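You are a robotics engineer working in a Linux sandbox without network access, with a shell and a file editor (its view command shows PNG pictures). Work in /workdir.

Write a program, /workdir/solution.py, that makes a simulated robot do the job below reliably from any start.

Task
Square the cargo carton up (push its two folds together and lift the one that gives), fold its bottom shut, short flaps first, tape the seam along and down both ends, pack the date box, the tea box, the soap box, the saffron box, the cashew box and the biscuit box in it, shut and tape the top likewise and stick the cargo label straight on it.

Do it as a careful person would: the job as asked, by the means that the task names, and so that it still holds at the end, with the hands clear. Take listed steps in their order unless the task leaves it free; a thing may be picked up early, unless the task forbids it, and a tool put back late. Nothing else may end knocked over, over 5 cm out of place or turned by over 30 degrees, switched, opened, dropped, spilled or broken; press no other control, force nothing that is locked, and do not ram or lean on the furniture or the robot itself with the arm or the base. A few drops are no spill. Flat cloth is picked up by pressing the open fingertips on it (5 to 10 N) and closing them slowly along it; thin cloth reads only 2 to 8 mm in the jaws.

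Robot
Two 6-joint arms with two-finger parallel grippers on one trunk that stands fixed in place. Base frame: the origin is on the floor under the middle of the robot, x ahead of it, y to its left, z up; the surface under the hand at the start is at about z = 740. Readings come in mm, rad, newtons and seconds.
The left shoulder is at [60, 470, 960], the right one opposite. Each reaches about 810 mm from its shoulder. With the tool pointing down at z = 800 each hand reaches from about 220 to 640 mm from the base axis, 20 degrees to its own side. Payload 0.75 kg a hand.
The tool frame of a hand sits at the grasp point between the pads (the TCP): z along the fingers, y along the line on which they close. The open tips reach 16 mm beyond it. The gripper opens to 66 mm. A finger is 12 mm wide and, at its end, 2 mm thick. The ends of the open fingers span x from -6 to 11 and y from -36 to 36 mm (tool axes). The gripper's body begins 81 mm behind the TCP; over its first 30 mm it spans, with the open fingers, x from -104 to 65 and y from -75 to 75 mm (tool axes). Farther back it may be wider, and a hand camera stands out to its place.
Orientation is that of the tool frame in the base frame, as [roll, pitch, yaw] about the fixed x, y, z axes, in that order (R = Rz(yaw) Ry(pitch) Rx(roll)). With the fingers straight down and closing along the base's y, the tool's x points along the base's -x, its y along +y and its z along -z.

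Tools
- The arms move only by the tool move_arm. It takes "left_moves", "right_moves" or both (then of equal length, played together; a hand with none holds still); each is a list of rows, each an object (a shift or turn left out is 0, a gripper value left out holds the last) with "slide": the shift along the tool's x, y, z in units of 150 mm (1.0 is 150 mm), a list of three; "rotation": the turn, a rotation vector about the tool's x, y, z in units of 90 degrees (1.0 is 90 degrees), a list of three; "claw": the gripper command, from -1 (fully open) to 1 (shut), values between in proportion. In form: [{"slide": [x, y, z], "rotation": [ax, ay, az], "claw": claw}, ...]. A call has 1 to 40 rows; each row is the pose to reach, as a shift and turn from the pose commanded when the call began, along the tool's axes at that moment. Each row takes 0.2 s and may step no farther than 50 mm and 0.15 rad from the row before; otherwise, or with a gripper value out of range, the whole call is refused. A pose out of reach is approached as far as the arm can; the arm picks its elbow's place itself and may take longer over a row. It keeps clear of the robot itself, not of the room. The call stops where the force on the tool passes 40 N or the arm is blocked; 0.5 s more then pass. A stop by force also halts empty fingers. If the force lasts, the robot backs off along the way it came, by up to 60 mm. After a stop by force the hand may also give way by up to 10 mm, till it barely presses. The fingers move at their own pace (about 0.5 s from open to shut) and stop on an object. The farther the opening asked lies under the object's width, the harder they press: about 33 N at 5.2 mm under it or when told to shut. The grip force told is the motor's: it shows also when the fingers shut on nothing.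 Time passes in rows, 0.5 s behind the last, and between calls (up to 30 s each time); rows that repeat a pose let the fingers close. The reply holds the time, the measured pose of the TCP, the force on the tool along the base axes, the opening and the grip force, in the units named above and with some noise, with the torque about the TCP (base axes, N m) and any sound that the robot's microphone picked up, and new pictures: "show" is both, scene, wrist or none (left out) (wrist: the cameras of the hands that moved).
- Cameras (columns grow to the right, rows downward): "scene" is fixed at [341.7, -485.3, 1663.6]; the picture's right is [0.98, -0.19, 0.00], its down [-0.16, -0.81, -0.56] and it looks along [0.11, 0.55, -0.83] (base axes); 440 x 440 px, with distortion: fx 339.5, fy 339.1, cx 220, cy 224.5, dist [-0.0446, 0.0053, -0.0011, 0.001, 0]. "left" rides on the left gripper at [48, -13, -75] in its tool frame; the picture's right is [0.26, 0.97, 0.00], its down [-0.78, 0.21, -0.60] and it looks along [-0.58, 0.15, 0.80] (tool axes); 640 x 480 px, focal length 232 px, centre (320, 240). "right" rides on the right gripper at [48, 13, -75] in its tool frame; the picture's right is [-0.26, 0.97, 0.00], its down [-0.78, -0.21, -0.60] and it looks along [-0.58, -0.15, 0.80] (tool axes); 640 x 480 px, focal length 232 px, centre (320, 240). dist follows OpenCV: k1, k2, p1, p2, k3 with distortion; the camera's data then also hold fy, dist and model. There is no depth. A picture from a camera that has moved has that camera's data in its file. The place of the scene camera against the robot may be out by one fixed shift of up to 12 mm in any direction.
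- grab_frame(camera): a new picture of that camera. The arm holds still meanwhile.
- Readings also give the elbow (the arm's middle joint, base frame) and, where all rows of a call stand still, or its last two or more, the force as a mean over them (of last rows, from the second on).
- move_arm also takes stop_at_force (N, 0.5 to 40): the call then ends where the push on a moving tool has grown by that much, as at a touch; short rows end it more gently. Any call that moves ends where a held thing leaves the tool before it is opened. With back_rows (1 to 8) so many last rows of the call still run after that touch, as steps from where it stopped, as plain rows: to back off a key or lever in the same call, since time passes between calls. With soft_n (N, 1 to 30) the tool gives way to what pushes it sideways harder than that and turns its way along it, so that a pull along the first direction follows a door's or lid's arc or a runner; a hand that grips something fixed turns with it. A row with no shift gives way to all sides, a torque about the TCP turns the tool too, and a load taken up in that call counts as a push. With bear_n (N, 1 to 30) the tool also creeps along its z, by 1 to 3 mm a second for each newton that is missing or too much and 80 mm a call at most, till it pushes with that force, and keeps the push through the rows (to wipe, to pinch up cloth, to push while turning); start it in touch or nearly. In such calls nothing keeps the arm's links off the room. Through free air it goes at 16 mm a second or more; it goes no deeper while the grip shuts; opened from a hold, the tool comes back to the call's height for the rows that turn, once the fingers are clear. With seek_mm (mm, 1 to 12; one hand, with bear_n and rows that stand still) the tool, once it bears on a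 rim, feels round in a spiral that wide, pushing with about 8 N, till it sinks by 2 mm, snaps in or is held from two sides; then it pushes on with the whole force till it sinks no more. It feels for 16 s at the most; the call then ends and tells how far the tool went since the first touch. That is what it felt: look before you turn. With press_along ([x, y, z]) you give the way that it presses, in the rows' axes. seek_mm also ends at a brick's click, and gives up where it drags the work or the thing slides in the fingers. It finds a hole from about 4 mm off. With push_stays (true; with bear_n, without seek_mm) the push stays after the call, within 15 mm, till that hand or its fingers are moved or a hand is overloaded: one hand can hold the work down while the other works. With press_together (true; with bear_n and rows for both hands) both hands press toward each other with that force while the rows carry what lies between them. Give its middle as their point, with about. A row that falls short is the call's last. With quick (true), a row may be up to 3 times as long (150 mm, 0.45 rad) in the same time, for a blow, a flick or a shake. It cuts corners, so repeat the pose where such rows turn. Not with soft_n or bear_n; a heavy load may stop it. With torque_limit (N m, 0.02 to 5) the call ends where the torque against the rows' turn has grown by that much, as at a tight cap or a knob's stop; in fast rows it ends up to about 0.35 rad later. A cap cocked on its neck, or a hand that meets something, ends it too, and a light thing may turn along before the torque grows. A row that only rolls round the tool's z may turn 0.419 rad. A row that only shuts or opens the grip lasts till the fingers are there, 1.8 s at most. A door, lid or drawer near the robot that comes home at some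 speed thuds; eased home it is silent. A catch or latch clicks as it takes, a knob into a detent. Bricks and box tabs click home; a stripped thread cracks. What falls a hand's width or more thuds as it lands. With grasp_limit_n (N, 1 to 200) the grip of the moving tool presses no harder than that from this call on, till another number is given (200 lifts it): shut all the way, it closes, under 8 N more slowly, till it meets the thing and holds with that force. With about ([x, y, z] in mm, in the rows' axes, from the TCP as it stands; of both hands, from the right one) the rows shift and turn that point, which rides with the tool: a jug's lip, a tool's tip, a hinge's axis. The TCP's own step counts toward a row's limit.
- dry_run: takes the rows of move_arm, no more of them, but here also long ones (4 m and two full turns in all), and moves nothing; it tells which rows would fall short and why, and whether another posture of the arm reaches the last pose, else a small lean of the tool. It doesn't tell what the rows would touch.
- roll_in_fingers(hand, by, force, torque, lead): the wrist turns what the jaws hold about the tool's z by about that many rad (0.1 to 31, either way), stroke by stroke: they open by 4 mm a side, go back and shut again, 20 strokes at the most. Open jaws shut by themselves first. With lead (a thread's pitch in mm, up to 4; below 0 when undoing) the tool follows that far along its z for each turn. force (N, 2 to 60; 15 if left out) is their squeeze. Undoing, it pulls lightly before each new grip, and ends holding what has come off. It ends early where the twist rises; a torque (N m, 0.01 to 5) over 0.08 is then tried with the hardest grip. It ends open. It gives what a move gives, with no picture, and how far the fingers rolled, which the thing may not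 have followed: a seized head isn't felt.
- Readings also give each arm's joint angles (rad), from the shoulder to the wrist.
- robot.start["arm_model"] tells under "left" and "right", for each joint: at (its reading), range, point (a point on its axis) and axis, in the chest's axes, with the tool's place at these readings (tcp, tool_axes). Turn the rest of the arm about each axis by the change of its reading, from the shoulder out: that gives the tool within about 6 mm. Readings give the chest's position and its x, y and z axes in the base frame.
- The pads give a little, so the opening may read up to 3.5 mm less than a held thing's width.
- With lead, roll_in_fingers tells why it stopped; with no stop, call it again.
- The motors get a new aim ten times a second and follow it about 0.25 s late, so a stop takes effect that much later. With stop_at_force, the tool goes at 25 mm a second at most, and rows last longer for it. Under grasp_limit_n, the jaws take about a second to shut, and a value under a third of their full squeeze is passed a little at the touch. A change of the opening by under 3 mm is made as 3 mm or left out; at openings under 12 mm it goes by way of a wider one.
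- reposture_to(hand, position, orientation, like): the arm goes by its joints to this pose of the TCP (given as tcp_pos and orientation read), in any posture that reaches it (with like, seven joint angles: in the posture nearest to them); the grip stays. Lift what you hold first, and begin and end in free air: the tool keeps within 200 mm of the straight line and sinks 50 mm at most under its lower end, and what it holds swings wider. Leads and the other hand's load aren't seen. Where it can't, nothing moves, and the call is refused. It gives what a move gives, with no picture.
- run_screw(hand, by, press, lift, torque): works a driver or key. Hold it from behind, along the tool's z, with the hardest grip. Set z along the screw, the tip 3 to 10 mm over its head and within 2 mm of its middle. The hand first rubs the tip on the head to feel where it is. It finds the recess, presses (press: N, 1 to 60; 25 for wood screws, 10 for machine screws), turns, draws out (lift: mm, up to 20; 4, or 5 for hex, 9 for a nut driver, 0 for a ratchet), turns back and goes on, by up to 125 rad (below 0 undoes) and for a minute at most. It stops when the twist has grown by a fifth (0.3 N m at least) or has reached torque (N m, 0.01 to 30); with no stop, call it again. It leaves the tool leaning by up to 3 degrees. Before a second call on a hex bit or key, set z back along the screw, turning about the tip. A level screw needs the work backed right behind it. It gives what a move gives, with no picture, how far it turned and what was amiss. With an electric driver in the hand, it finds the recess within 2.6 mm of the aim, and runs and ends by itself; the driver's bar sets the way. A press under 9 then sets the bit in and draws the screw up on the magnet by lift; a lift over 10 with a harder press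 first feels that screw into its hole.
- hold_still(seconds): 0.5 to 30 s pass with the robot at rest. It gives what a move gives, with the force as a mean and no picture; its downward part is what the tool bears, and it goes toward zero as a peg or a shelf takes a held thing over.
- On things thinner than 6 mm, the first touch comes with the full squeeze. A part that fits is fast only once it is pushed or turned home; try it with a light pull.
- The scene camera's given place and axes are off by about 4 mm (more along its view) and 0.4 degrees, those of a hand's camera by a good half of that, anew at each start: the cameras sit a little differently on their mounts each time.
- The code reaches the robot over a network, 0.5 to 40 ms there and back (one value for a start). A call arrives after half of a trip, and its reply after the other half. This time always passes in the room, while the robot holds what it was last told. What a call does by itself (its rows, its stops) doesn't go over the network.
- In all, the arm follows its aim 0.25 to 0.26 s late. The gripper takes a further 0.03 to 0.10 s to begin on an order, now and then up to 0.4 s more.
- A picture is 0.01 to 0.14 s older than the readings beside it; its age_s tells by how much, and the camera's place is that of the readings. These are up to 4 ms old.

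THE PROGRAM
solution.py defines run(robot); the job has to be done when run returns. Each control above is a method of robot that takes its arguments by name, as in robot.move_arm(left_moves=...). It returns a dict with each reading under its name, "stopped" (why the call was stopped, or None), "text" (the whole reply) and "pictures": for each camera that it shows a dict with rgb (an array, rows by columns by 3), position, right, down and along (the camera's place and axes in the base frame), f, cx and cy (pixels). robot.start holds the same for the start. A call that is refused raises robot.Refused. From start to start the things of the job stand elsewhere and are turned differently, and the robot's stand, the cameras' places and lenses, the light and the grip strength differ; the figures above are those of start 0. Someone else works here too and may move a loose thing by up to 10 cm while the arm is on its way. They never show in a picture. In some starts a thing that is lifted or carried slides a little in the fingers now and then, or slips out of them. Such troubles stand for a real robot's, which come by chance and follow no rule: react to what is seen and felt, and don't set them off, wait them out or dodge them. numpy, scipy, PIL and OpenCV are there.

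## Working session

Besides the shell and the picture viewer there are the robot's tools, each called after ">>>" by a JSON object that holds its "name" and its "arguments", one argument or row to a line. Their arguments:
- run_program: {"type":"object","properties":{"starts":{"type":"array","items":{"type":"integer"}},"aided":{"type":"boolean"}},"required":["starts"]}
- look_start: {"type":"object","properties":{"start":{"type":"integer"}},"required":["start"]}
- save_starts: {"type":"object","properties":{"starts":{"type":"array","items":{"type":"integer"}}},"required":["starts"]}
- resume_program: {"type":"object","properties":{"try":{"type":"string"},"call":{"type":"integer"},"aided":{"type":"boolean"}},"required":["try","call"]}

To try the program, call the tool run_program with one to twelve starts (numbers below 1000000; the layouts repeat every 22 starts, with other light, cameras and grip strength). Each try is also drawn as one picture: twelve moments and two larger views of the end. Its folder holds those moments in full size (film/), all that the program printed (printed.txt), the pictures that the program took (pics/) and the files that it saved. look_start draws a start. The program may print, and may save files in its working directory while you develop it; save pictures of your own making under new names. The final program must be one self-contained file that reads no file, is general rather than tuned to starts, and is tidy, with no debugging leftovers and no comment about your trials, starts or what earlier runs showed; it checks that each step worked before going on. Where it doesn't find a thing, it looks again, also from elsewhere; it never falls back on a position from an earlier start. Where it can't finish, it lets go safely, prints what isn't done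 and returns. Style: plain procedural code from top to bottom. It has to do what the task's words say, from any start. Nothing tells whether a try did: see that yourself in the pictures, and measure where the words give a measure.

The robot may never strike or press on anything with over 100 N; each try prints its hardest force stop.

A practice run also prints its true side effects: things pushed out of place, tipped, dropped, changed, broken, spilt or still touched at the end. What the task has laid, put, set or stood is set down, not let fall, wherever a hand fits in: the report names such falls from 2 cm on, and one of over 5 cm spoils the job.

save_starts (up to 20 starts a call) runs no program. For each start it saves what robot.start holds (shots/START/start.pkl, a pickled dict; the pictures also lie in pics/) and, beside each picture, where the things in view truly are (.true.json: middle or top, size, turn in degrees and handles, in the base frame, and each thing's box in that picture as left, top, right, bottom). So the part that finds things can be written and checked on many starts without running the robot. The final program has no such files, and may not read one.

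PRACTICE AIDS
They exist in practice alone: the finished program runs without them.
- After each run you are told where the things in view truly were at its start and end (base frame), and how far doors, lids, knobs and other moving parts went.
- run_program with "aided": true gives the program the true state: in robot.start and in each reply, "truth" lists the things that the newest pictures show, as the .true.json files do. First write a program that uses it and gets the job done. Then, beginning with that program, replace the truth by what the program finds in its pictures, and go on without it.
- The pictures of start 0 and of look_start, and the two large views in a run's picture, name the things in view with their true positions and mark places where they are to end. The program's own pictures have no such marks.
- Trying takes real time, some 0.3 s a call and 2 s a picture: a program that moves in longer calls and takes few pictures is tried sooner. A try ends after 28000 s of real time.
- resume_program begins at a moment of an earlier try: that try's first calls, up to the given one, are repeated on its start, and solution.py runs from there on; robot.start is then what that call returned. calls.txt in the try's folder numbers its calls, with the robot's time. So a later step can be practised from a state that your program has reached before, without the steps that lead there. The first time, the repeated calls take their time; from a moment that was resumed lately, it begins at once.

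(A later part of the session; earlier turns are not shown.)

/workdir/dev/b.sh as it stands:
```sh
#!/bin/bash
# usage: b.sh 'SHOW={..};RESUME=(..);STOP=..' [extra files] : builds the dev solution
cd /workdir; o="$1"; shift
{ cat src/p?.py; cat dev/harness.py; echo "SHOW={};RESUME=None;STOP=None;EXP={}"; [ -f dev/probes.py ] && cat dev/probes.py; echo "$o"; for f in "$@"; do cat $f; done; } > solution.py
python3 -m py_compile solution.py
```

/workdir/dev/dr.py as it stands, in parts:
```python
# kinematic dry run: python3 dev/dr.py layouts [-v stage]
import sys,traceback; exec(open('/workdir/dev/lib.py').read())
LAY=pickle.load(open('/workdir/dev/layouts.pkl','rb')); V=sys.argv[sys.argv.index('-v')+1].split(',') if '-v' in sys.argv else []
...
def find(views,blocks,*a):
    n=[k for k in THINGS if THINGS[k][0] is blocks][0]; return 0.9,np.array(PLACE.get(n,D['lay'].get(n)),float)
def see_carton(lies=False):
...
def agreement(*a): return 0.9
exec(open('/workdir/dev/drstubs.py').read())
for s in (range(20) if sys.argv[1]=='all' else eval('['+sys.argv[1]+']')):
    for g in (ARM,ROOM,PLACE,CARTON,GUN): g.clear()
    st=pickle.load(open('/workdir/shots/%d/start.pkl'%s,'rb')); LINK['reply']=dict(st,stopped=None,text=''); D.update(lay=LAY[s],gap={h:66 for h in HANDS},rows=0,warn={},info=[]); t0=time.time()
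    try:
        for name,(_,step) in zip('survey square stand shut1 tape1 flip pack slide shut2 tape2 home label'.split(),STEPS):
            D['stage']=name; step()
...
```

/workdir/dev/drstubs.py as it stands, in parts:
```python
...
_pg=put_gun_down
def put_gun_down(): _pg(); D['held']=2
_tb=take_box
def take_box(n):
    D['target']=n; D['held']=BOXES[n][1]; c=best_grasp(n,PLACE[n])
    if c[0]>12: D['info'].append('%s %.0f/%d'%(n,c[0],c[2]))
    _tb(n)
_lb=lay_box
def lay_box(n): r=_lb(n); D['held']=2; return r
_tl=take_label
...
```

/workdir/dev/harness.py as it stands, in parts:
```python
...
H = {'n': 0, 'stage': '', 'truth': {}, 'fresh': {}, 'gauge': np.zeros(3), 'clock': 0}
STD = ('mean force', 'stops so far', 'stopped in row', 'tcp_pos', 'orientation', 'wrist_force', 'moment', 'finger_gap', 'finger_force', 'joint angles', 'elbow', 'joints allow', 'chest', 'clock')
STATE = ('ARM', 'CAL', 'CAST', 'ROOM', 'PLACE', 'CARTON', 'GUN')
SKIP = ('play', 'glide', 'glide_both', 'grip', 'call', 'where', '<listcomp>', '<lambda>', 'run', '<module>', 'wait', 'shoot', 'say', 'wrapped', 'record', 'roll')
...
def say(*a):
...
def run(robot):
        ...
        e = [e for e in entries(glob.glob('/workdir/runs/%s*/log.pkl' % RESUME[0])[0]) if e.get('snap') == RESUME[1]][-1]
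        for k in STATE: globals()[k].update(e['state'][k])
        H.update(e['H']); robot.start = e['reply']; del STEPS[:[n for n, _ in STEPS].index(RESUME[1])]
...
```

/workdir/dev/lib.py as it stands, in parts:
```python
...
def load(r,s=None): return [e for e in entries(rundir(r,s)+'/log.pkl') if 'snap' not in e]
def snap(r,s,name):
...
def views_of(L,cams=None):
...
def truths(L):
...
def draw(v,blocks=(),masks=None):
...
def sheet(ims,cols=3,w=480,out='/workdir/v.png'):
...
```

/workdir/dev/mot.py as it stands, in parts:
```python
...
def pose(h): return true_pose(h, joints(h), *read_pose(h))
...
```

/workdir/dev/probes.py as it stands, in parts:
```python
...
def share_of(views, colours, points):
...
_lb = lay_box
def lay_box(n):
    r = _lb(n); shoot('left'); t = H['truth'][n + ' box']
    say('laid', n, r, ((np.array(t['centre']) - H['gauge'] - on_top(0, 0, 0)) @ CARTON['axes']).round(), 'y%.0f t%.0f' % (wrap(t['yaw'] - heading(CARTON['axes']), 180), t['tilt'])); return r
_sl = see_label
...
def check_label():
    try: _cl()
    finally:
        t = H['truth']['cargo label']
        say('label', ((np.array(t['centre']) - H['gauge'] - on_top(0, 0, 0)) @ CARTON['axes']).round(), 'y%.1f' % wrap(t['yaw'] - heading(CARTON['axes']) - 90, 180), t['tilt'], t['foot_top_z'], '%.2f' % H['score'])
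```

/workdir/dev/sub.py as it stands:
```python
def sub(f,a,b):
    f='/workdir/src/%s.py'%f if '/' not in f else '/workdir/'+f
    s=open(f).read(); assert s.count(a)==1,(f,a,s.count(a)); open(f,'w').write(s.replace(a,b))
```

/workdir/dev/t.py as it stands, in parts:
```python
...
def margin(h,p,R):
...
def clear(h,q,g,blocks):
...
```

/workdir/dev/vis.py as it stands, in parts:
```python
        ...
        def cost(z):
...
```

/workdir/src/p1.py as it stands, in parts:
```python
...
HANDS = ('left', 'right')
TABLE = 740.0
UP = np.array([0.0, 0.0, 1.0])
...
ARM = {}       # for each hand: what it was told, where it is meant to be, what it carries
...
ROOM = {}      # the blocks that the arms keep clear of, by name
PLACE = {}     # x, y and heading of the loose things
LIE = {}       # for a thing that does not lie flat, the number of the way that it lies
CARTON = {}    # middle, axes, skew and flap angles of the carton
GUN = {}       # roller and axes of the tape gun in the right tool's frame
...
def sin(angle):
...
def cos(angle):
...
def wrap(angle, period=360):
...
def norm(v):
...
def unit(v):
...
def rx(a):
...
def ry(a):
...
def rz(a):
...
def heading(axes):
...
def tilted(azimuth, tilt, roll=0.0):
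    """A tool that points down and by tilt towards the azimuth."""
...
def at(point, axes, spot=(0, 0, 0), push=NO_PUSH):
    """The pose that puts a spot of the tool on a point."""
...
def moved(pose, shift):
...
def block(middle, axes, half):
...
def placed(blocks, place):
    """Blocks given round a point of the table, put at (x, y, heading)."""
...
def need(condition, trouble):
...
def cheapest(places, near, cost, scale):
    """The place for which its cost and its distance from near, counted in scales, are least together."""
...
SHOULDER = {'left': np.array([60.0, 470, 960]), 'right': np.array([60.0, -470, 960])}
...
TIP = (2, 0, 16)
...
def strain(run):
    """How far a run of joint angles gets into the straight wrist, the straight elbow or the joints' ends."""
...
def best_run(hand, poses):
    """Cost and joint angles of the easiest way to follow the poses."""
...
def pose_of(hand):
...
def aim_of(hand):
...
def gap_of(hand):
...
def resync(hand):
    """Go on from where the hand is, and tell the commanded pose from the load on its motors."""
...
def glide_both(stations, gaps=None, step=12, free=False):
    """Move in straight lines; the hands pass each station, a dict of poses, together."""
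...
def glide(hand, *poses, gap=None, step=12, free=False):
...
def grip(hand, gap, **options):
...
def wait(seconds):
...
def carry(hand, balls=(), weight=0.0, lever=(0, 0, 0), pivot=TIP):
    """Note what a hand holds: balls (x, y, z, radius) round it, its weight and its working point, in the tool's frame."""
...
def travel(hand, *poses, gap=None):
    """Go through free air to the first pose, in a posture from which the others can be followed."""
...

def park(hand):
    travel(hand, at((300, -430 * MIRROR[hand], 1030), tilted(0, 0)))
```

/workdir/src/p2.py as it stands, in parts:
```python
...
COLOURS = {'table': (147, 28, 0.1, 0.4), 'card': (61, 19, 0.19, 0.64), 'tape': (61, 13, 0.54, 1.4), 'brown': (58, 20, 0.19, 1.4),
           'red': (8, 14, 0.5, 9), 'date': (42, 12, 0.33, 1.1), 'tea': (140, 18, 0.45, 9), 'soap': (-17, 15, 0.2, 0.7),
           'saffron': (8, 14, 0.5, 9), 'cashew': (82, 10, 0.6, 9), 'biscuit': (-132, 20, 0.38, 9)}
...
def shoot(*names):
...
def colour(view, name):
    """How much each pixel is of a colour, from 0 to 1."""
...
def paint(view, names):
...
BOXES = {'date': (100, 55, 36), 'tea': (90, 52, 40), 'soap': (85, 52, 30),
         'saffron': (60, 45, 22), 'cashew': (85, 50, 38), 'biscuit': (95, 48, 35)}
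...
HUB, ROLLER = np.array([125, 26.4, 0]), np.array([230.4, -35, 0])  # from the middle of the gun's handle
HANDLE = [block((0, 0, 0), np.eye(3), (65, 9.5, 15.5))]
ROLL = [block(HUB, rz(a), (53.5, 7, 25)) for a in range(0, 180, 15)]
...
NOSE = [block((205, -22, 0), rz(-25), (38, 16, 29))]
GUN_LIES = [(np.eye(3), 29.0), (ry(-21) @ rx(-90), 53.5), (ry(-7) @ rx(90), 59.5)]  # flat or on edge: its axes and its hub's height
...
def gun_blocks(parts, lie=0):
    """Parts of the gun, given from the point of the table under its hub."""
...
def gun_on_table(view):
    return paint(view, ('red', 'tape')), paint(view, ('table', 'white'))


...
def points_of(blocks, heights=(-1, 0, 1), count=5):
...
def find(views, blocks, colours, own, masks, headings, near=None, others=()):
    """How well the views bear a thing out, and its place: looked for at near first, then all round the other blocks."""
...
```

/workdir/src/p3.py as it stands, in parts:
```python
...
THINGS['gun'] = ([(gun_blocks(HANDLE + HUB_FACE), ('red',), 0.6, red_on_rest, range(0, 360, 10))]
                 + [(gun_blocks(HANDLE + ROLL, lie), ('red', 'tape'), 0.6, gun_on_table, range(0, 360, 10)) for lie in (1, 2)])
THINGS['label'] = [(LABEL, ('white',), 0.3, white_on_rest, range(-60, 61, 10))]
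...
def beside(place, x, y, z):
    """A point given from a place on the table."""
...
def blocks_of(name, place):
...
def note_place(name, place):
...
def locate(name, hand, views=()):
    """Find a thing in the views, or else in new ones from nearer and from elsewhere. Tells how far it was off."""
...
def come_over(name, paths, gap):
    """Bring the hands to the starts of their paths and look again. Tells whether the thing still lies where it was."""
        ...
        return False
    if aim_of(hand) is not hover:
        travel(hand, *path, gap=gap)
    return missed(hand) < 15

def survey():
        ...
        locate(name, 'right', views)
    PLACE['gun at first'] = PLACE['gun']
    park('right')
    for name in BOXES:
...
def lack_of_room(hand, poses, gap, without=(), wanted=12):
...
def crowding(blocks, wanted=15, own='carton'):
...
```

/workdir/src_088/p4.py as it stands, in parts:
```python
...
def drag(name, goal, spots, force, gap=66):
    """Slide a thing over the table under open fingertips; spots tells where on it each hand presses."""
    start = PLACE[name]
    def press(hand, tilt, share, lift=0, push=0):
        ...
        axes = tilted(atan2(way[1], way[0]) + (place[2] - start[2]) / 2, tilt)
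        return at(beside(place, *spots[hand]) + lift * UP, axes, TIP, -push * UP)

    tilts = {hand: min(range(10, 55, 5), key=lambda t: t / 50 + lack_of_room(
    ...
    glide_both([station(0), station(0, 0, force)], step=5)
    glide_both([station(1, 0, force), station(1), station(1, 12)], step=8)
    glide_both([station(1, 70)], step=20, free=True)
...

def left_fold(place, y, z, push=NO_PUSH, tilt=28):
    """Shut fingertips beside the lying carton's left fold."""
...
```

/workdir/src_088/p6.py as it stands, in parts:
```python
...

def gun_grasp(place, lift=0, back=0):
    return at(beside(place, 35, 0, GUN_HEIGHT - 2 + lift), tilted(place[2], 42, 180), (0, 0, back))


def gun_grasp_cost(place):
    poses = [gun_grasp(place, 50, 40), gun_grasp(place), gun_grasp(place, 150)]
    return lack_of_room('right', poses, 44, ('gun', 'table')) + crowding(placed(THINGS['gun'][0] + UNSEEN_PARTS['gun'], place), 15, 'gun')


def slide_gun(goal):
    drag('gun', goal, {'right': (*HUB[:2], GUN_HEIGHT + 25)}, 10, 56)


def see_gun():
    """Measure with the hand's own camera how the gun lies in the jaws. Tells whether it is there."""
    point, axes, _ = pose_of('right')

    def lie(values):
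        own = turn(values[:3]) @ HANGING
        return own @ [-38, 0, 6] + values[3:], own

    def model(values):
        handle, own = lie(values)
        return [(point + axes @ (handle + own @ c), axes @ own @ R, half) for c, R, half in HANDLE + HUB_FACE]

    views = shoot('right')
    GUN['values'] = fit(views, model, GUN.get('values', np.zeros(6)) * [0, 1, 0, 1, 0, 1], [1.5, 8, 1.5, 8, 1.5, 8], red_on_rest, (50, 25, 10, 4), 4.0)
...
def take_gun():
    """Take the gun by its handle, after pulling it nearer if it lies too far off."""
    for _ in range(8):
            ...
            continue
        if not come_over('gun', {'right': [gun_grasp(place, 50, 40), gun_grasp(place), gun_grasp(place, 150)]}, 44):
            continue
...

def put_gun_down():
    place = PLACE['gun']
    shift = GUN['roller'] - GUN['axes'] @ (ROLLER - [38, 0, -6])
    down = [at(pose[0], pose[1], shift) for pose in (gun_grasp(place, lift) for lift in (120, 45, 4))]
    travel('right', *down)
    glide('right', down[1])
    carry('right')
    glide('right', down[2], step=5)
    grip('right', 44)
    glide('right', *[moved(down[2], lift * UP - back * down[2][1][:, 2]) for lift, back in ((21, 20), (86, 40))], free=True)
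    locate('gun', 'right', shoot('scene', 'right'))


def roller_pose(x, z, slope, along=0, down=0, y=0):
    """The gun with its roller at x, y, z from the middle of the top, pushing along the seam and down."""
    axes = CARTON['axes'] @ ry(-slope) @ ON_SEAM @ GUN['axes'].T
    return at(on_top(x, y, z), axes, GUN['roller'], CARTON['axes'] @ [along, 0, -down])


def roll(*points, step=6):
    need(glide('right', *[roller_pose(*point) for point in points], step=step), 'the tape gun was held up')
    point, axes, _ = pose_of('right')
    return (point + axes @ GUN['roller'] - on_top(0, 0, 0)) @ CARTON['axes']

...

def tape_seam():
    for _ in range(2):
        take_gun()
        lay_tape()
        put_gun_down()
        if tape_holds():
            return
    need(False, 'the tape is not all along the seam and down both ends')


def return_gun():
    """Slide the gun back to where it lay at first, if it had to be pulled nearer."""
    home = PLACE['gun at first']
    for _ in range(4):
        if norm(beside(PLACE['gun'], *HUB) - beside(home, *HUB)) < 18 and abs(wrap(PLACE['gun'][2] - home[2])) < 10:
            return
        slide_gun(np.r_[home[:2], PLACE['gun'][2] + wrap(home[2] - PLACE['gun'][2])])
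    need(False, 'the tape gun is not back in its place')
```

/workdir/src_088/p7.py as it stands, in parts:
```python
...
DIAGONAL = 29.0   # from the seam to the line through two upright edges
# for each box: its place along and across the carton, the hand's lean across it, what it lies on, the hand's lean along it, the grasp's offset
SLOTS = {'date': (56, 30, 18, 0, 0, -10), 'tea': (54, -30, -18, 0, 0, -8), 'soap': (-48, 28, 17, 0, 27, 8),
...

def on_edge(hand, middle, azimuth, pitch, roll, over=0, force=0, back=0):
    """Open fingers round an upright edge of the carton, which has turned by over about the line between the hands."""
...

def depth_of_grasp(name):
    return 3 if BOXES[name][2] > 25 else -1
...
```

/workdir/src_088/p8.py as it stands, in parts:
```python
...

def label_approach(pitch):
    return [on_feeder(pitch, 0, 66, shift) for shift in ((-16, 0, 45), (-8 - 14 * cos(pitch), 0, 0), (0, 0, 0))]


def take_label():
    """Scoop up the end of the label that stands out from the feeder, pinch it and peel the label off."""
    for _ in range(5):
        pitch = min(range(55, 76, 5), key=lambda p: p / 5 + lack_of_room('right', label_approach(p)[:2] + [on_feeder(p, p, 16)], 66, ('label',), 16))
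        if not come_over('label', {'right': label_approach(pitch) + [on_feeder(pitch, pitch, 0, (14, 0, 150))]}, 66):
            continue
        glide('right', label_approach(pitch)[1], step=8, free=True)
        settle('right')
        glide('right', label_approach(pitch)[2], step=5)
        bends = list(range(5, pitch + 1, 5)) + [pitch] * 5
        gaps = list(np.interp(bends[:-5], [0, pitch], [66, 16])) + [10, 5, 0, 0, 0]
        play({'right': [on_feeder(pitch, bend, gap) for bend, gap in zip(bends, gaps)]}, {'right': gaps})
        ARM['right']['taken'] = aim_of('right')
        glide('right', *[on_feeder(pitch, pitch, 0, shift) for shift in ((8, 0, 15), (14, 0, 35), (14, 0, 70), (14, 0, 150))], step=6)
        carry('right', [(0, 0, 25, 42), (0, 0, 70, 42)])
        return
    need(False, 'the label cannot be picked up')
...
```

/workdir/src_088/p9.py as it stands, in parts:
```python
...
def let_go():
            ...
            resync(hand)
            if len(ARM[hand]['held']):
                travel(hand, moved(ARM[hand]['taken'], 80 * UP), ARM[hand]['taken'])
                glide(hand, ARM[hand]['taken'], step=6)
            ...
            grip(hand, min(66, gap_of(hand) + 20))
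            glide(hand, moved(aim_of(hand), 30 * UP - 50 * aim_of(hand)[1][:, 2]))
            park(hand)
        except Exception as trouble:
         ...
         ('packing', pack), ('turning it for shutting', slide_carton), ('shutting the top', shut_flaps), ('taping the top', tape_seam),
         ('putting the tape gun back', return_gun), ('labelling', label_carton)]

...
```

```bash
cd /workdir; cat > /tmp/e1.py <<'EOF'
exec(open('/workdir/dev/sub.py').read())
# p3
sub('p3', """    if aim_of(hand) is not hover:
        travel(hand, *path, gap=gap)
""", """    PLACE.setdefault(name + ' at first', PLACE[name])
    if aim_of(hand) is not hover:
        travel(hand, *path, gap=gap)
""")
sub('p3', """    PLACE['gun at first'] = PLACE['gun']
""", "")
# p4
sub('p4', '''    """Slide a thing over the table under open fingertips; spots tells where on it each hand presses."""''',
 '''    """Slide a thing over the table; spots tells where each hand's fingertips press on it or, with no force, push at it."""''')
sub('p4', """        return at(beside(place, *spots[hand]) + lift * UP, axes, TIP, -push * UP)
""", """        pull = unit(beside(goal, *spots[hand]) - beside(start, *spots[hand])) * min(share, 0.4)
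        return at(beside(place, *spots[hand]) + lift * UP, axes, TIP, push * (pull - UP))
""")
sub('p4', "glide_both([station(1, 0, force), station(1), station(1, 12)], step=8)", "glide_both([station(0.5, 0, force), station(1, 0, force), station(1), station(1, 12)], step=8)")
sub('p4', """def left_fold(place""", '''def better_place(name, near, cost, turns):
    """The place, not far from near and with a clear way from there, at which a thing costs least to take."""
    def total(goal):
        return cost(goal) + 2 * sum(crowding(blocks_of(name, near + (goal - near) * share), 4, name) for share in (0.3, 0.6, 1))

    return cheapest([near + [x, y, angle] for x in range(-200, 101, 20) for y in range(-120, 121, 20) for angle in turns], near, total, 25)


def left_fold(place''')
# p6
s=open('/workdir/src/p6.py').read()
a=s.index('def gun_grasp(place'); b=s.index('def see_gun')
s=s[:a]+'''def gun_grasp(place, lift=0, back=0):
    return at(beside(place, 35 - HUB[0], -HUB[1], 27 + lift), tilted(place[2], 42, 180), (0, 0, back))


def gun_grasp_cost(place, margin=0):
    """How badly the gun's place suits the right arm, even if it should lie farther off by margin."""
    place = place + np.r_[margin * unit(place[:2] - SHOULDER['right'][:2]), 0]
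    poses = [gun_grasp(place, 50, 40), gun_grasp(place), gun_grasp(place, 150)]
    return lack_of_room('right', poses, 44, ('gun', 'table')) + crowding(blocks_of('gun', place), 15, 'gun')


def slide_gun(goal):
    """One stroke towards a place: tip the gun over if it stands on edge, else drag its hub there, else swing its handle round."""
    place = PLACE['gun']
    if LIE['gun']:
        side = GUN_LIES[LIE['gun']][0][1, 2]
        drag('gun', np.r_[beside(place, 0, -75 * side, 0)[:2], place[2]], {'right': (0, 47 * side, 88)}, 0, 0)
    elif norm(goal[:2] - place[:2]) > 18:
        drag('gun', np.r_[goal[:2], place[2]], {'right': (0, 0, 54)}, 10, 56)
    else:
        angle = np.clip(wrap(goal[2] - place[2]), -45, 45)
        side = math.copysign(1, angle)
        drag('gun', place + [0, 0, angle + 6 * side], {'right': (-160, 28 * side - HUB[1], 27)}, 0, 0)


'''+s[b:]
a=s.index('    """Take the gun by its handle'); b=s.index("        if not come_over('gun'")
s=s[:a]+'''    """Take the gun by its handle, after sliding it if it lies too far off or the wrong way."""
    for _ in range(12):
        place = PLACE['gun']
        if LIE['gun'] or gun_grasp_cost(place) > 6:
            goal = place if LIE['gun'] else better_place('gun', place, lambda goal: gun_grasp_cost(goal, 15), range(-180, 180, 15))
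            if LIE['gun'] or norm(goal - place):
                slide_gun(goal)
                continue
'''+s[b:]
a=s.index('def put_gun_down'); b=s.index('def roller_pose')
s=s[:a]+'''def put_gun_down():
    """Lay the gun as near to its first place as the arm can take it up again, or find it if it falls. Tells whether it got there."""
    place = PLACE['gun at first']
    if gun_grasp_cost(place) > 6:
        place = better_place('gun', place, lambda goal: gun_grasp_cost(goal, 10), (0,))
    shift = GUN['roller'] - GUN['axes'] @ (ROLLER - [38, 0, -6])
    down = [at(pose[0], pose[1], shift) for pose in (gun_grasp(place, lift) for lift in (120, 45, 4))]
    held = gap_of('right') > 8 and travel('right', *down) and glide('right', down[1])
    carry('right')
    if held:
        glide('right', down[2], step=5)
        grip('right', 44)
        glide('right', *[moved(down[2], lift * UP - back * down[2][1][:, 2]) for lift, back in ((21, 20), (86, 40))], free=True)
    else:
        grip('right', 44)
        wait(2)
    point, axes, _ = pose_of('right')
    note_place('gun', place if held else np.r_[(point + axes @ HANGING @ (HUB - [38, 0, -6]))[:2], heading(axes @ HANGING)])
    locate('gun', 'right', shoot('scene', 'right'))
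    return norm(PLACE['gun'][:2] - place[:2]) < 100


'''+s[b:]
a=s.index('def tape_seam')
s=s[:a]+'''def tape_seam():
    taped = False
    for _ in range(4):
        take_gun()
        try:
            if not taped:
                lay_tape()
        except RuntimeError as trouble:
            print('Taping is broken off, as %s.' % trouble)
            for hand in HANDS:
                draw_back(hand)
            park('left')
        laid_down = put_gun_down()
        taped = tape_holds()
        if taped and laid_down:
            return
    need(taped, 'the tape is not all along the seam and down both ends')


def return_gun():
    """Slide the gun back to where it lay at first, if it had to be pulled nearer."""
    def off():
        return 100 * LIE['gun'] + max(norm(beside(PLACE['gun'], *spot) - beside(home, *spot)) for spot in ((0, 0, 0), -HUB))

    home = PLACE['gun at first']
    for _ in range(8):
        if off() > 28:
            slide_gun(home)
    need(off() < 42, 'the tape gun is not back in its place')


'''
open('/workdir/src/p6.py','w').write(s)
EOF
python3 /tmp/e1.py; cat dev/t15.py | head -30; grep -n "left the tool\|LEFT" runs/08[58]_*/out.txt | cut -c1-220 | head -20
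```

```text
import sys; exec(open('/workdir/dev/lib.py').read())
r=sys.argv[1]
for s in map(int,sys.argv[2].split(',')):
    L=load(r,s); e=[e for e in L if e['n']==47][0]; CAL.update(e['cal']); ROOM.clear(); note_place('carton',e['place']['carton'])
    n1=[e['n'] for e in L if e['tag'].split(':')[0].endswith('survey') and 'scene' in e['cams']][0]
    V=views_of([e for e in L if n1-8<=e['n']<=n1 and e['call']=='grab_frame'])
    T=truths([e for e in L if e['n']<=n1]); o=[]
    for name in ['leaflet','gun','label']+list(BOXES):
        sc,pl=find(V,*THINGS[name],None,[b for k in ROOM if name!='leaflet' for b in ROOM[k]]); t=T.get({'gun': 'red tape gun', 'label': 'cargo label'}.get(name, name + ' box'))
        note_place(name,pl); o.append('%s %.2f %s'%(name,sc,t and '%.0f'%norm(pl[:2]-(t['handles'][0] if name == 'gun' else t['centre'])[:2])))
    print(s,*o)
runs/085_start1/out.txt:72:397 !! tape_seam/lay_tape/travel:461 stopped in row 27 (right hand): the held thing left the tool; the commanded pose is now the measured one heard: thud
runs/085_start3/out.txt:16:139 !! shut_flaps/trap_short_flaps:1261 stopped in row 13 (left hand): the held thing left the tool; the commanded pose is now the measured one 
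runs/085_start3/out.txt:18:148 !! shut_flaps/fold_second_long_flap:1279 stopped in row 7 (left hand): the held thing left the tool; the commanded pose is now the measured one 
runs/085_start3/out.txt:19:149 !! shut_flaps/fold_second_long_flap:1279 stopped in row 4 (left hand): the held thing left the tool; the commanded pose is now the measured one 
runs/085_start4/out.txt:67:376 !! tape_seam/take_gun:1375 stopped in row 4 (right hand): the held thing left the tool; the commanded pose is now the measured one 
runs/085_start9/out.txt:45:232 !! lay_box/lay_box/travel:461 stopped in row 6 (left hand): the held thing left the tool; the commanded pose is now the measured one heard: thud
runs/085_start9/out.txt:59:310 !! pack/take_box:1603 stopped in row 4 (left hand): the held thing left the tool; the commanded pose is now the measured one 
runs/088_start19/out.txt:15:122 !! shut_flaps/fold_second_long_flap:1291 stopped in row 1 (left hand): the held thing left the tool; the commanded pose is now the measured one 
runs/088_start28/out.txt:17:148 !! tape_seam/take_gun:1397 stopped in row 2 (right hand): the held thing left the tool; the commanded pose is now the measured one 
runs/088_start28/out.txt:87:430 !! tape_seam/put_gun_down:1415 stopped in row 5 (right hand): the held thing left the tool; the commanded pose is now the measured one 
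runs/088_start33/out.txt:13:119 !! shut_flaps/trap_short_flaps:1284 stopped in row 13 (left hand): the held thing left the tool; the commanded pose is now the measured one 
runs/088_start33/out.txt:15:128 !! shut_flaps/fold_second_long_flap:1302 stopped in row 6 (left hand): the held thing left the tool; the commanded pose is now the measured one 
runs/088_start33/out.txt:16:129 !! shut_flaps/fold_second_long_flap:1302 stopped in row 4 (left hand): the held thing left the tool; the commanded pose is now the measured one 
runs/088_start33/out.txt:17:130 !! shut_flaps/fold_second_long_flap:1302 stopped in row 5 (left hand): the held thing left the tool; the commanded pose is now the measured one 
runs/088_start33/out.txt:19:138 !! shut_flaps/fold_second_long_flap:1300 stopped in row 5 (left hand): the held thing left the tool; the commanded pose is now the measured one 
runs/088_start33/out.txt:20:140 !! shut_flaps/fold_second_long_flap:1302 stopped in row 4 (left hand): the held thing left the tool; the commanded pose is now the measured one 
runs/088_start33/out.txt:21:141 !! shut_flaps/fold_second_long_flap:1302 stopped in row 4 (left hand): the held thing left the tool; the commanded pose is now the measured one 
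runs/088_start33/out.txt:23:150 !! shut_flaps/fold_second_long_flap:1302 stopped in row 6 (left hand): the held thing left the tool; the commanded pose is now the measured one 
runs/088_start37/out.txt:14:121 !! shut_flaps/trap_short_flaps:1284 stopped in row 12 (left hand): the held thing left the tool; the commanded pose is now the measured one 
```

```bash
cd /workdir; cat > /tmp/e2.py <<'EOF'
exec(open('/workdir/dev/sub.py').read())
sub('p1', """def park(hand):
""", '''def draw_back(hand):
    """Lift a hand off whatever it touches."""
    resync(hand)
    glide(hand, moved(aim_of(hand), 70 * UP - 20 * aim_of(hand)[1][:, 2]))


def park(hand):
''')
s=open('/workdir/src/p7.py').read()
a=s.index('# for each box: its place'); b=s.index('def on_edge')
s=s[:a]+'''# the quarters of the carton: place along it, side, the hand's lean along it and the grasp's offset from the box's middle
SLOTS = [(55, 1, 0, -9), (55, -1, 0, -9), (-48, 1, 27, 8), (-48, -1, 27, 8)]


'''+s[b:]
a=s.index('def depth_of_grasp')
s=s[:a]+'''def size_of(name):
    """Length, width and height of a box as it lies, and the height of its grasp."""
    length, width, height = 2 * THINGS[name][LIE[name]][0][0][2]
    return length, width, height, height - 3 if height > 25 else height + 1


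def box_grasp(name, slot, place, across, lift=0):
    return at(beside(place, slot[3], 0, size_of(name)[3] + lift), rz(place[2]) @ rx(across) @ ry(slot[2]) @ DOWN)


def best_grasp(name, slot, place):
    """Cost, half turn and sideways lean of the easiest grasp of a box."""
    best = (np.inf, 0, 0)
    for across in (0, 5, -5, 10, -10, 15, -15, 20, -20):
        for half_turn in (0, 180) if abs(across) / 2 < best[0] else ():
            poses = [box_grasp(name, slot, place + [0, 0, half_turn], across, lift) for lift in (70, 0)]
            cost = abs(across) / 2 + lack_of_room('left', poses, 66, (name, 'table'), 8) + min(best_run('left', poses)[0], 20) / 2
            best = min(best, (cost, half_turn, across))
    return best


def take_box(name, slot):
    """Take a box by its long sides, after sliding it if the hand cannot get at it."""
    for _ in range(8):
        place, (length, width, height, level) = PLACE[name], size_of(name)
        cost, half_turn, across = best_grasp(name, slot, place)
        if cost > 24:
            goal = better_place(name, place, lambda goal: best_grasp(name, slot, goal)[0], (-30, 0, 30))
            if best_grasp(name, slot, goal)[0] < cost - 5:
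                drag(name, goal, {'left': (0, 0, height)}, 5, min(24, width - 12))
                continue
        if not come_over(name, {'left': [box_grasp(name, slot, place + [0, 0, half_turn], across, lift) for lift in (70, 20, 0)]}, 66):
            continue
        place = PLACE[name] + [0, 0, half_turn]
        hold = box_grasp(name, slot, place, across)
        glide('left', moved(hold, 28 * UP), free=True)
        glide('left', hold, step=8)
        grip('left', 0, grasp_limit_n=12)
        if abs(gap_of('left') - width) < 8:
            axes, ARM['left']['taken'] = (ry(slot[2]) @ DOWN).T, hold
            carry('left', [(*(axes @ [x - slot[3], 0, height / 2 - level]), 32) for x in (20 - length / 2, 0, length / 2 - 20)], 1.0)
            clear_of_stand = moved(hold, [max(0, 300 - place[0]) / 2, 0, 90])
            if glide('left', moved(hold, 20 * UP), step=6) and glide('left', clear_of_stand) and gap_of('left') > width - 8:
                del ROOM[name]
                return
            carry('left')
        grip('left', 66)
        glide('left', moved(hold, 90 * UP), free=True)
    need(False, 'the %s box cannot be picked up' % name)


def lay_box(name, slot, base):
    """Lower the held box past the flaps onto base, leaning the hand so that it fits in. Tells whether the box got there."""
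    (x, side, along, offset), (_, width, _, level) = slot, size_of(name)
    y = side * min(29 + base / 6, 35)
    across = 0.6 * y
    floor = TABLE + 7.5 + base + level * cos(across) + width / 2 * sin(abs(across))

    def spot(y, z, share=1.0):
        return at(on_top(x + offset, y, z - on_top(0, 0, 0)[2]), CARTON['axes'] @ rx(share * across) @ ry(along) @ DOWN)

    if not travel('left', moved(spot(0, 995, 0), (215 - x) * CARTON['axes'][:, 0]), spot(0, 995, 0), spot(y, 900), spot(y, floor)):
        return False
    see_carton()
    if not glide('left', spot(0, 995, 0), spot(5 * side, 960, 0.2), step=20, free=True) or gap_of('left') < width - 8:
        return False
    low = min(floor + 22, 848)
    if glide('left', spot(y + 8 * side, 900), spot(y + 8 * side, 868), spot(y - 6 * side, 848), spot(y - 6 * side, low), step=10):
        glide('left', spot(y, floor + 12), spot(y, floor), step=4)
    held = gap_of('left') > width - 8
    carry('left')
    grip('left', min(66, width + 14))
    glide('left', spot(y - side, max(floor + 25, pose_of('left')[0][2])), spot(y, 880), spot(0, 965, 0), step=15, free=True)
    return held


def look_inside(name, bases):
    """For each quarter of the carton, how much of it shows the box's colour."""
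    travel('left', at(on_top(35, 0, 125), lean(0, 0)), gap=66)
    views = shoot('left')
    return np.array([share_of(views, (name,), points_of([block(on_top(x, 42 * side, base - 68), CARTON['axes'], (45, 32, 0))], (0,), 14))
                     for (x, side, _, _), base in zip(SLOTS, bases)])


def pack():
    """Lay each box in the lowest quarter. One that slips is picked up again, unless it has fallen in."""
    park('right')
    bases = np.zeros(len(SLOTS))
    for name in BOXES:
        for attempt in range(4):
            need(attempt < 3, 'the %s box keeps slipping' % name)
            number = np.flatnonzero(bases <= bases.min() + 8)[0]
            take_box(name, SLOTS[number])
            laid = lay_box(name, SLOTS[number], bases[number])
            carry('left')
            under_hand = np.r_[pose_of('left')[0][:2], PLACE[name][2]]
            shares = look_inside(name, bases)
            if laid:
                bases[number] += size_of(name)[2]
                break
            if shares.max() > 0.1:
                bases[shares > 0.4 * shares.max()] += BOXES[name][2] + 6
                break
            note_place(name, under_hand)
            locate(name, 'left')
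    grip('left', 66, grasp_limit_n=200)


'''
open('/workdir/src/p7.py','w').write(s)
sub('p2', "'date': (42, 12, 0.33, 1.1)", "'date': (42, 12, 0.33, 1.1)")
# label
s=open('/workdir/src/p8.py').read()
a=s.index('def label_approach'); b=s.index("        glide('right', label_approach(pitch)[1]")
s=s[:a]+'''def label_approach(pitch):
    return [on_feeder(pitch, 0, 66, shift) for shift in ((-16, 0, 45), (-8 - 14 * cos(pitch), 0, 0), (0, 0, 0))]


def label_peel(pitch):
    return [on_feeder(pitch, pitch, 0, shift) for shift in ((0, 0, 0), (8, 0, 15), (14, 0, 35), (14, 0, 70), (14, 0, 110), (14, 0, 150))]


def label_cost(pitch):
    run = best_run('right', label_approach(pitch) + label_peel(pitch))[1]
    return pitch / 5 + (1000 if run is None else strain(run)) + lack_of_room('right', label_approach(pitch)[:2] + [on_feeder(pitch, pitch, 16)], 66, ('label',), 16)


def take_label():
    """Scoop up the end of the label that stands out from the feeder, pinch it and peel the label off."""
    for _ in range(5):
        pitch = min(range(55, 76, 5), key=label_cost)
        if not come_over('label', {'right': label_approach(pitch) + label_peel(pitch)}, 66):
            continue
'''+s[b:]
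s=s.replace("glide('right', *[on_feeder(pitch, pitch, 0, shift) for shift in ((8, 0, 15), (14, 0, 35), (14, 0, 70), (14, 0, 150))], step=6)","glide('right', *label_peel(pitch)[1:], step=6)")
open('/workdir/src/p8.py','w').write(s)
sub('p9', """            if len(ARM[hand]['held']):
""", """            if len(ARM[hand]['held']) and (gap_of(hand) > 8 or 'gun' in ROOM and hand == 'right'):
""")
sub('p9', """            glide(hand, moved(aim_of(hand), 30 * UP - 50 * aim_of(hand)[1][:, 2]))
""", """            draw_back(hand)
""")
sub('p9', "('putting the tape gun back', return_gun), ('labelling', label_carton)]", "('labelling', label_carton), ('putting the tape gun back', return_gun)]")
sub('p9', """            if len(ARM[hand]['held']) and (gap_of(hand) > 8 or 'gun' in ROOM and hand == 'right'):
""", """            if len(ARM[hand]['held']):
""")
# dev tools
for f in ('dev/harness.py','dev/dr.py'):
    s=open('/workdir/'+f).read().replace('tape2 home label','tape2 label home').replace("'PLACE', 'CARTON', 'GUN')","'PLACE', 'LIE', 'CARTON', 'GUN')").replace("for g in (ARM,ROOM,PLACE,CARTON,GUN)","for g in (ARM,ROOM,PLACE,LIE,CARTON,GUN)")
    open('/workdir/'+f,'w').write(s)
sub('dev/harness.py',"for k in STATE: globals()[k].update(e['state'][k])","for k in STATE: globals()[k].update(e['state'].get(k, {}))")
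sub('dev/dr.py',"""    n=[k for k in THINGS if THINGS[k][0] is blocks][0]; return 0.9,np.array(PLACE.get(n,D['lay'].get(n)),float)""",
"""    n=[k for k in THINGS if THINGS[k][0][0] is blocks][0]; return 0.9,np.array(PLACE.get(n,D['lay'].get(n)),float)
def perturbed(lay,seed):
    lay={k:np.array(v,float) for k,v in lay.items()}; lay['gun']=np.r_[beside(lay['gun'],*HUB)[:2],lay['gun'][2]]
    if seed:
        r=np.random.default_rng(seed); g=np.r_[r.normal(0,6,2).clip(-12,12),0]
        for k in lay: lay[k]=lay[k]+g+r.uniform(-1,1,3)*[6,6,3]
    return lay""")
sub('dev/dr.py',"D.update(lay=LAY[s],","D.update(lay=perturbed(LAY[s],SEED and SEED*100+s),")
sub('dev/dr.py',"CAL0=","SEED=int(sys.argv[sys.argv.index('-p')+1]) if '-p' in sys.argv else 0\nCAL0=")
sub('dev/drstubs.py',"""def take_box(n):
    D['target']=n; D['held']=BOXES[n][1]; c=best_grasp(n,PLACE[n])
    if c[0]>12: D['info'].append('%s %.0f/%d'%(n,c[0],c[2]))
    _tb(n)
_lb=lay_box
def lay_box(n): r=_lb(n); D['held']=2; return r""","""def take_box(n,slot):
    D['target']=n; D['held']=BOXES[n][1]; c=best_grasp(n,slot,PLACE[n])
    if c[0]>12: D['info'].append('%s %.0f/%d'%(n,c[0],c[2]))
    _tb(n,slot)
_lb=lay_box
def lay_box(*a): r=_lb(*a); D['held']=2; return r""")
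sub('dev/drstubs.py',"def put_gun_down(): _pg(); D['held']=2","def put_gun_down(): r=_pg(); D['held']=2; return r")
sub('dev/probes.py',"(t['handles'][0] if name == 'gun' else t['centre'])[:2]","(np.array(t['handles'][0]) + rz(PLACE[name][2]) @ HUB if name == 'gun' else t['centre'])[:2]")
sub('dev/probes.py',"""def lay_box(n):
    r = _lb(n); shoot('left'); t = H['truth'][n + ' box']
    say('laid', n, r, ((np.array(t['centre']) - H['gauge'] - on_top(0, 0, 0)) @ CARTON['axes']).round(), 'y%.0f t%.0f' % (wrap(t['yaw'] - heading(CARTON['axes']), 180), t['tilt'])); return r""",
"""def lay_box(*a):
    H['laid'] = _lb(*a); return H['laid']
_li = look_inside
def look_inside(n, bases):
    r = _li(n, bases); t = H['truth'].get(n + ' box')
    say('laid', n, H['laid'], (100 * r).round().astype(int), t and '%s y%.0f t%.0f' % (((np.array(t['centre']) - H['gauge'] - on_top(0, 0, 0)) @ CARTON['axes']).round(), wrap(t['yaw'] - heading(CARTON['axes']), 180), t['tilt'])); return r""")
sub('dev/probes.py',"""    finally:
        t = H['truth']['cargo label']
        say(""","""    finally:
        t = H['truth'].get('cargo label')
        t and say(""")
EOF
python3 /tmp/e2.py; nproc; for k in 0,1,2,3,4 5,6,7,8,9 10,11,12,13,14 15,16,17,18,19; do python3 dev/dr.py $k > /tmp/dr_$k.txt 2>&1 & done; wait; cat /tmp/dr_0,* /tmp/dr_5,* /tmp/dr_10,* /tmp/dr_15,* | cut -c1-520
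```

```text
2
0 902s cpu 35 drag carton [427. 107.  17.]->[460.  90.  12.] cost 4 drag gun [ 710. -356.   92.]->[ 710. -356.   41.] soap 15/-20 drag gun [ 550. -356.   92.]->[ 710. -356.   92.] | drag:26 r strain -5; drag:27 r strain -7; drag:28 r strain -10; slide_carton:62 r strain -5; slide_carton:63 r strain -5; stick_label:85 arms 3; stick_label:95 l carton -9
1 882s cpu 34 drag carton [430. 120.  -9.]->[460. 130.  12.] cost 0 | slide_carton:62 r strain -5; slide_carton:63 r strain -5; stick_label:85 arms 3; stick_label:95 l carton -9
2 883s cpu 33 drag carton [429. 113.   0.]->[480.  70.   0.] cost 2 | slide_carton:62 r strain -5; slide_carton:63 r strain -5; stick_label:85 arms 3; stick_label:95 l carton -9
3 882s cpu 34 drag carton [370. 135.   0.]->[480. 150.   0.] cost 0 | take_box:108 l beam 8; take_box:109 l beam 8; take_box:114 l beam -2; slide_carton:62 r strain -5; slide_carton:63 r strain -5; take_label:37 r beam -9; take_label:39 r beam -5; take_label:42 r beam 3; stick_label:85 arms 3; stick_label:95 l carton -9
4 884s cpu 28 drag carton [420. 135.   0.]->[460. 130.  12.] cost 0 | slide_carton:62 r strain -5; slide_carton:63 r strain -5; stick_label:85 arms 3; stick_label:95 l carton -9
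5 925s cpu 39 drag carton [391. 111.  11.]->[460. 130.  12.] cost 3 drag gun [ 703. -324.   82.]->[ 703. -324.   46.] drag gun [ 603. -304.   82.]->[ 703. -324.   82.] | slide_carton:62 r strain -5; slide_carton:63 r strain -5; stick_label:85 arms 3; stick_label:95 l carton -9
6 870s cpu 28 drag carton [370. 135.   0.]->[460. 130.   0.] cost 11 | carry_by_flap/travel:481 l beam 4; carry_by_flap:154 l beam 11; slide_carton:62 r strain -5; slide_carton:63 r strain -5; take_label:37 r beam -9; take_label:39 r beam -5; take_label:42 r beam 3; stick_label:85 arms 3; stick_label:95 l carton -9
7 884s cpu 32 drag carton [370. 135.   0.]->[480.  90. -12.] cost 13 | table_under:86 r label 0; open_tube:103 r label 3; slide_carton:62 r strain -5; slide_carton:63 r strain -5; take_label:37 r beam -9; take_label:39 r beam -5; take_label:42 r beam 3; stick_label:85 arms 3; stick_label:95 l carton -9
8 871s cpu 29 drag carton [470. 135.   0.]->[520. 110.   0.] cost 7 | table_under:86 r label 3; slide_carton:62 r strain -5; slide_carton:63 r strain -5; stick_label:85 arms 3; stick_label:95 l carton -9
9 892s cpu 33 drag carton [470. 135.   0.]->[480. 130.  12.] cost 5 saffron 1010/0 drag saffron [665. 215.  65.]->[625. 255.  35.] | slide_carton:62 r strain -5; slide_carton:63 r strain -5; stick_label:85 arms 3; stick_label:95 l carton -9
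10 905s cpu 33 cost 0 drag gun [ 591. -344.  100.]->[ 571. -344.  100.] drag gun [ 571. -344.  100.]->[ 571. -344.   79.] drag gun [ 531. -324.  100.]->[ 591. -344.  100.] | slide_carton:62 r strain -5; slide_carton:63 r strain -5; stick_label:85 arms 3; stick_label:95 l carton -9
11 911s cpu 38 drag carton [311. 112.   1.]->[480.  90.   0.] cost 3 | take_box:108 l beam 12; take_box:114 l beam 11; slide_carton:62 r strain -5; slide_carton:63 r strain -5; stick_label:85 arms 3; stick_label:95 l carton -9
12 879s cpu 34 drag carton [376.  77.  14.]->[480.  90.   0.] cost 2 | take_gun:67 r strain -4; take_gun:69 r strain -4; put_gun_down:97 r strain -4; put_gun_down:98 r strain -4; slide_carton:62 r strain -5; slide_carton:63 r strain -5; stick_label:85 arms 3; stick_label:95 l carton -9
13 877s cpu 30 drag carton [470. 135.   0.]->[520. 130.   0.] cost 7 | table_under:86 r label 3; slide_carton:62 r strain -5; slide_carton:63 r strain -5; stick_label:85 arms 3; stick_label:95 l carton -9
14 868s cpu 29 drag carton [513. 170.   1.]->[520. 130. -12.] cost 2 | slide_carton:62 r strain -5; slide_carton:63 r strain -5; stick_label:85 arms 3; stick_label:95 l carton -9
15 886s cpu 29 drag carton [370. 135.   0.]->[500. 150.   0.] cost 2 | slide_carton:62 r strain -5; slide_carton:63 r strain -5; take_label:37 r beam -9; take_label:39 r beam -5; take_label:42 r beam 3; stick_label:85 arms 3; stick_label:95 l carton -9
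16 882s cpu 33 drag carton [379.  94.  28.]->[520.  70. -12.] cost 0 | slide_carton:62 r strain -5; slide_carton:63 r strain -5; stick_label:85 arms 3; stick_label:95 l carton -9
17 885s cpu 27 drag carton [470. 135.   0.]->[520. 150.   0.] cost 4 | slide_carton:62 r strain -5; slide_carton:63 r strain -5; stick_label:85 arms 3; stick_label:95 l carton -9
18 893s cpu 34 drag carton [383. 102.   4.]->[480. 130.   0.] cost 0 | slide_carton:62 r strain -5; slide_carton:63 r strain -5; stick_label:85 arms 3; stick_label:95 l carton -9
19 902s cpu 34 drag carton [431.  49.   4.]->[480.  50.  12.] cost 0 drag gun [ 635. -417.   80.]->[ 635. -417.   59.] drag gun [ 595. -377.   80.]->[ 635. -417.   80.] | slide_carton:62 r strain -5; slide_carton:63 r strain -5; stick_label:85 arms 3; stick_label:95 l carton -9
```

```bash
cd /workdir; cat > /tmp/e3.py <<'EOF'
exec(open('/workdir/dev/sub.py').read())
sub('p4', "return cost(goal) + 2 * sum(", "return cost(goal) + abs(goal[2] - near[2]) / 10 + 2 * sum(")
sub('p3', "(gun_blocks(HANDLE + ROLL, lie), ('red', 'tape'), 0.6,", "(gun_blocks(HANDLE + ROLL + NOSE, lie), ('red', 'brown'), 0.6,")
sub('p2', "return paint(view, ('red', 'tape')), paint(view, ('table', 'white'))", "return paint(view, ('red', 'brown')), paint(view, ('table', 'white'))")
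EOF
python3 /tmp/e3.py; cat > dev/t16.py <<'EOF'
# offline: fallen things of run 086
import sys; exec(open('/workdir/dev/lib.py').read())
ims=[]
for s in (13,15,16,2,6):
    L=load('086',s)
    E=[e for e in L if 'gun_drop' in e['tag'] and 'take_gun' not in e['tag'] and 'see_' not in e['tag'] and e['call']=='grab_frame' or e['stage']=='tape1' and 'sweep' in e['tag'] and e['call']=='grab_frame']
    if not E: continue
    snap('086',s,'flip'); ROOM.pop('gun',None); LIE.clear(); V=views_of(E); t=truths(L)['red tape gun']
    far=V[:-1]; near=V[-1:]
    t0=time.time(); oth=[b for o in THINGS if o!='gun' for b in ROOM.get(o,())]
    a=[find(far,*THINGS['gun'][k],None,oth) for k in range(3)]; b=[find(near,*THINGS['gun'][k],a[k][1],oth) for k in range(3)]
    print(s,len(far),t['centre'],t['yaw'],t['tilt'],'| far',*['%.2f'%x[0] for x in a],'| near',*['%.2f'%x[0] for x in b],max(b,key=lambda x:x[0])[1],'%.0fs'%(time.time()-t0))
    k=int(np.argmax([x[0] for x in b]))
    if s>12: ims.append(draw(near[0],placed(THINGS["gun"][k][0],b[k][1])))
sheet(ims,3,560)
EOF
python3 dev/t16.py
```

```text
13 4 [671.0, -434.0, 789.0] 126.0 90 | far 0.00 0.56 0.21 | near 0.00 0.77 0.07 [ 642.2 -399.9  129.9] 11s
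15 4 [591.0, -437.0, 789.0] 138.0 90 | far 0.00 0.31 0.00 | near 0.00 0.74 0.11 [ 569.3 -410.1  138.3] 11s
16 4 [618.0, -482.0, 789.0] 122.0 90 | far 0.00 0.83 0.00 | near 0.00 0.34 0.00 [ 596.  -419.1  124.6] 13s
2 4 [628.0, -398.0, 769.0] 39.0 0 | far 0.90 0.07 0.13 | near 0.94 0.04 0.13 [ 651.5 -368.7   39.3] 11s
6 4 [595.0, -425.0, 769.0] 66.0 0 | far 0.00 0.07 0.07 | near 0.95 0.06 0.00 [ 604.2 -385.5   66.2] 13s
```

View /workdir/v.png

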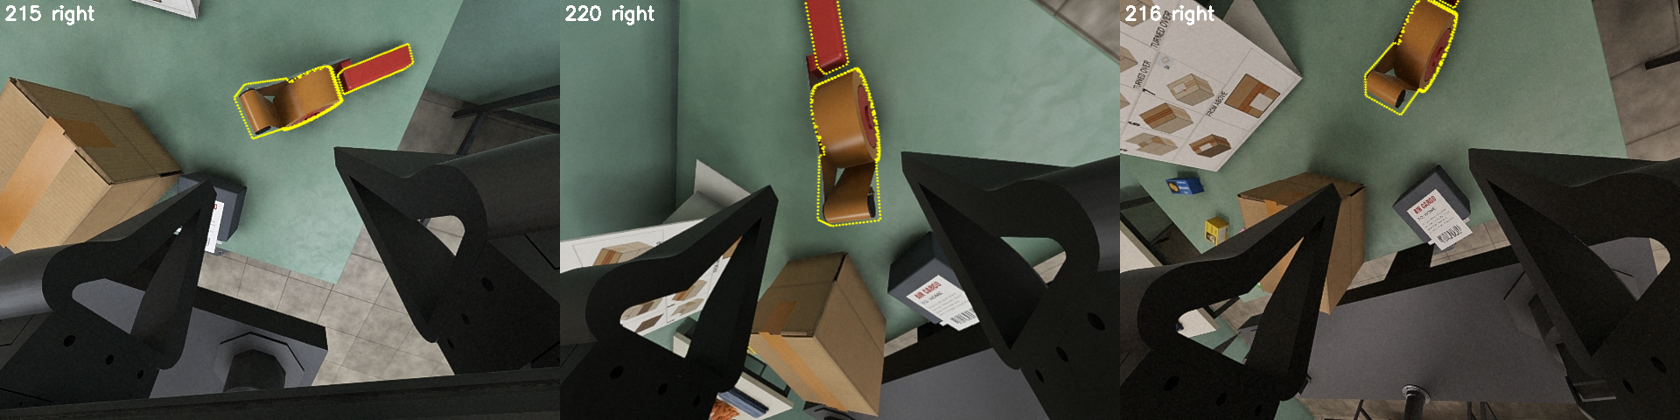

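```bash
cd /workdir
(python3 dev/dr.py 0,5,10,19 | cut -c1-330); dev/b.sh "SHOW={}"; cp -r src src_089
```

```text
0 917s cpu 26 drag carton [427. 107.  17.]->[460.  90.  12.] cost 4 drag gun [ 710. -356.   92.]->[ 670. -336.   92.] drag gun [ 670. -336.   92.]->[ 610. -336.   92.] drag gun [ 610. -336.   92.]->[ 610. -336.   71.] soap 15/-20 drag gun [ 550. -356.   92.]->[ 710. -356.   92.] | slide_carton:62 r strain -5; slide_carton:63 r s
5 932s cpu 20 drag carton [391. 111.  11.]->[460. 130.  12.] cost 3 drag gun [ 703. -324.   82.]->[ 643. -324.   82.] drag gun [ 643. -324.   82.]->[ 643. -324.   61.] drag gun [ 603. -304.   82.]->[ 703. -324.   82.] | slide_carton:62 r strain -5; slide_carton:63 r strain -5; stick_label:85 arms 3; stick_label:95 l carton -9
10 905s cpu 15 cost 0 drag gun [ 591. -344.  100.]->[ 571. -344.  100.] drag gun [ 571. -344.  100.]->[ 571. -344.   79.] drag gun [ 531. -324.  100.]->[ 591. -344.  100.] | slide_carton:62 r strain -5; slide_carton:63 r strain -5; stick_label:85 arms 3; stick_label:95 l carton -9
19 902s cpu 14 drag carton [431.  49.   4.]->[480.  50.  12.] cost 0 drag gun [ 635. -417.   80.]->[ 635. -417.   59.] drag gun [ 595. -377.   80.]->[ 635. -417.   80.] | slide_carton:62 r strain -5; slide_carton:63 r strain -5; stick_label:85 arms 3; stick_label:95 l carton -9
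```

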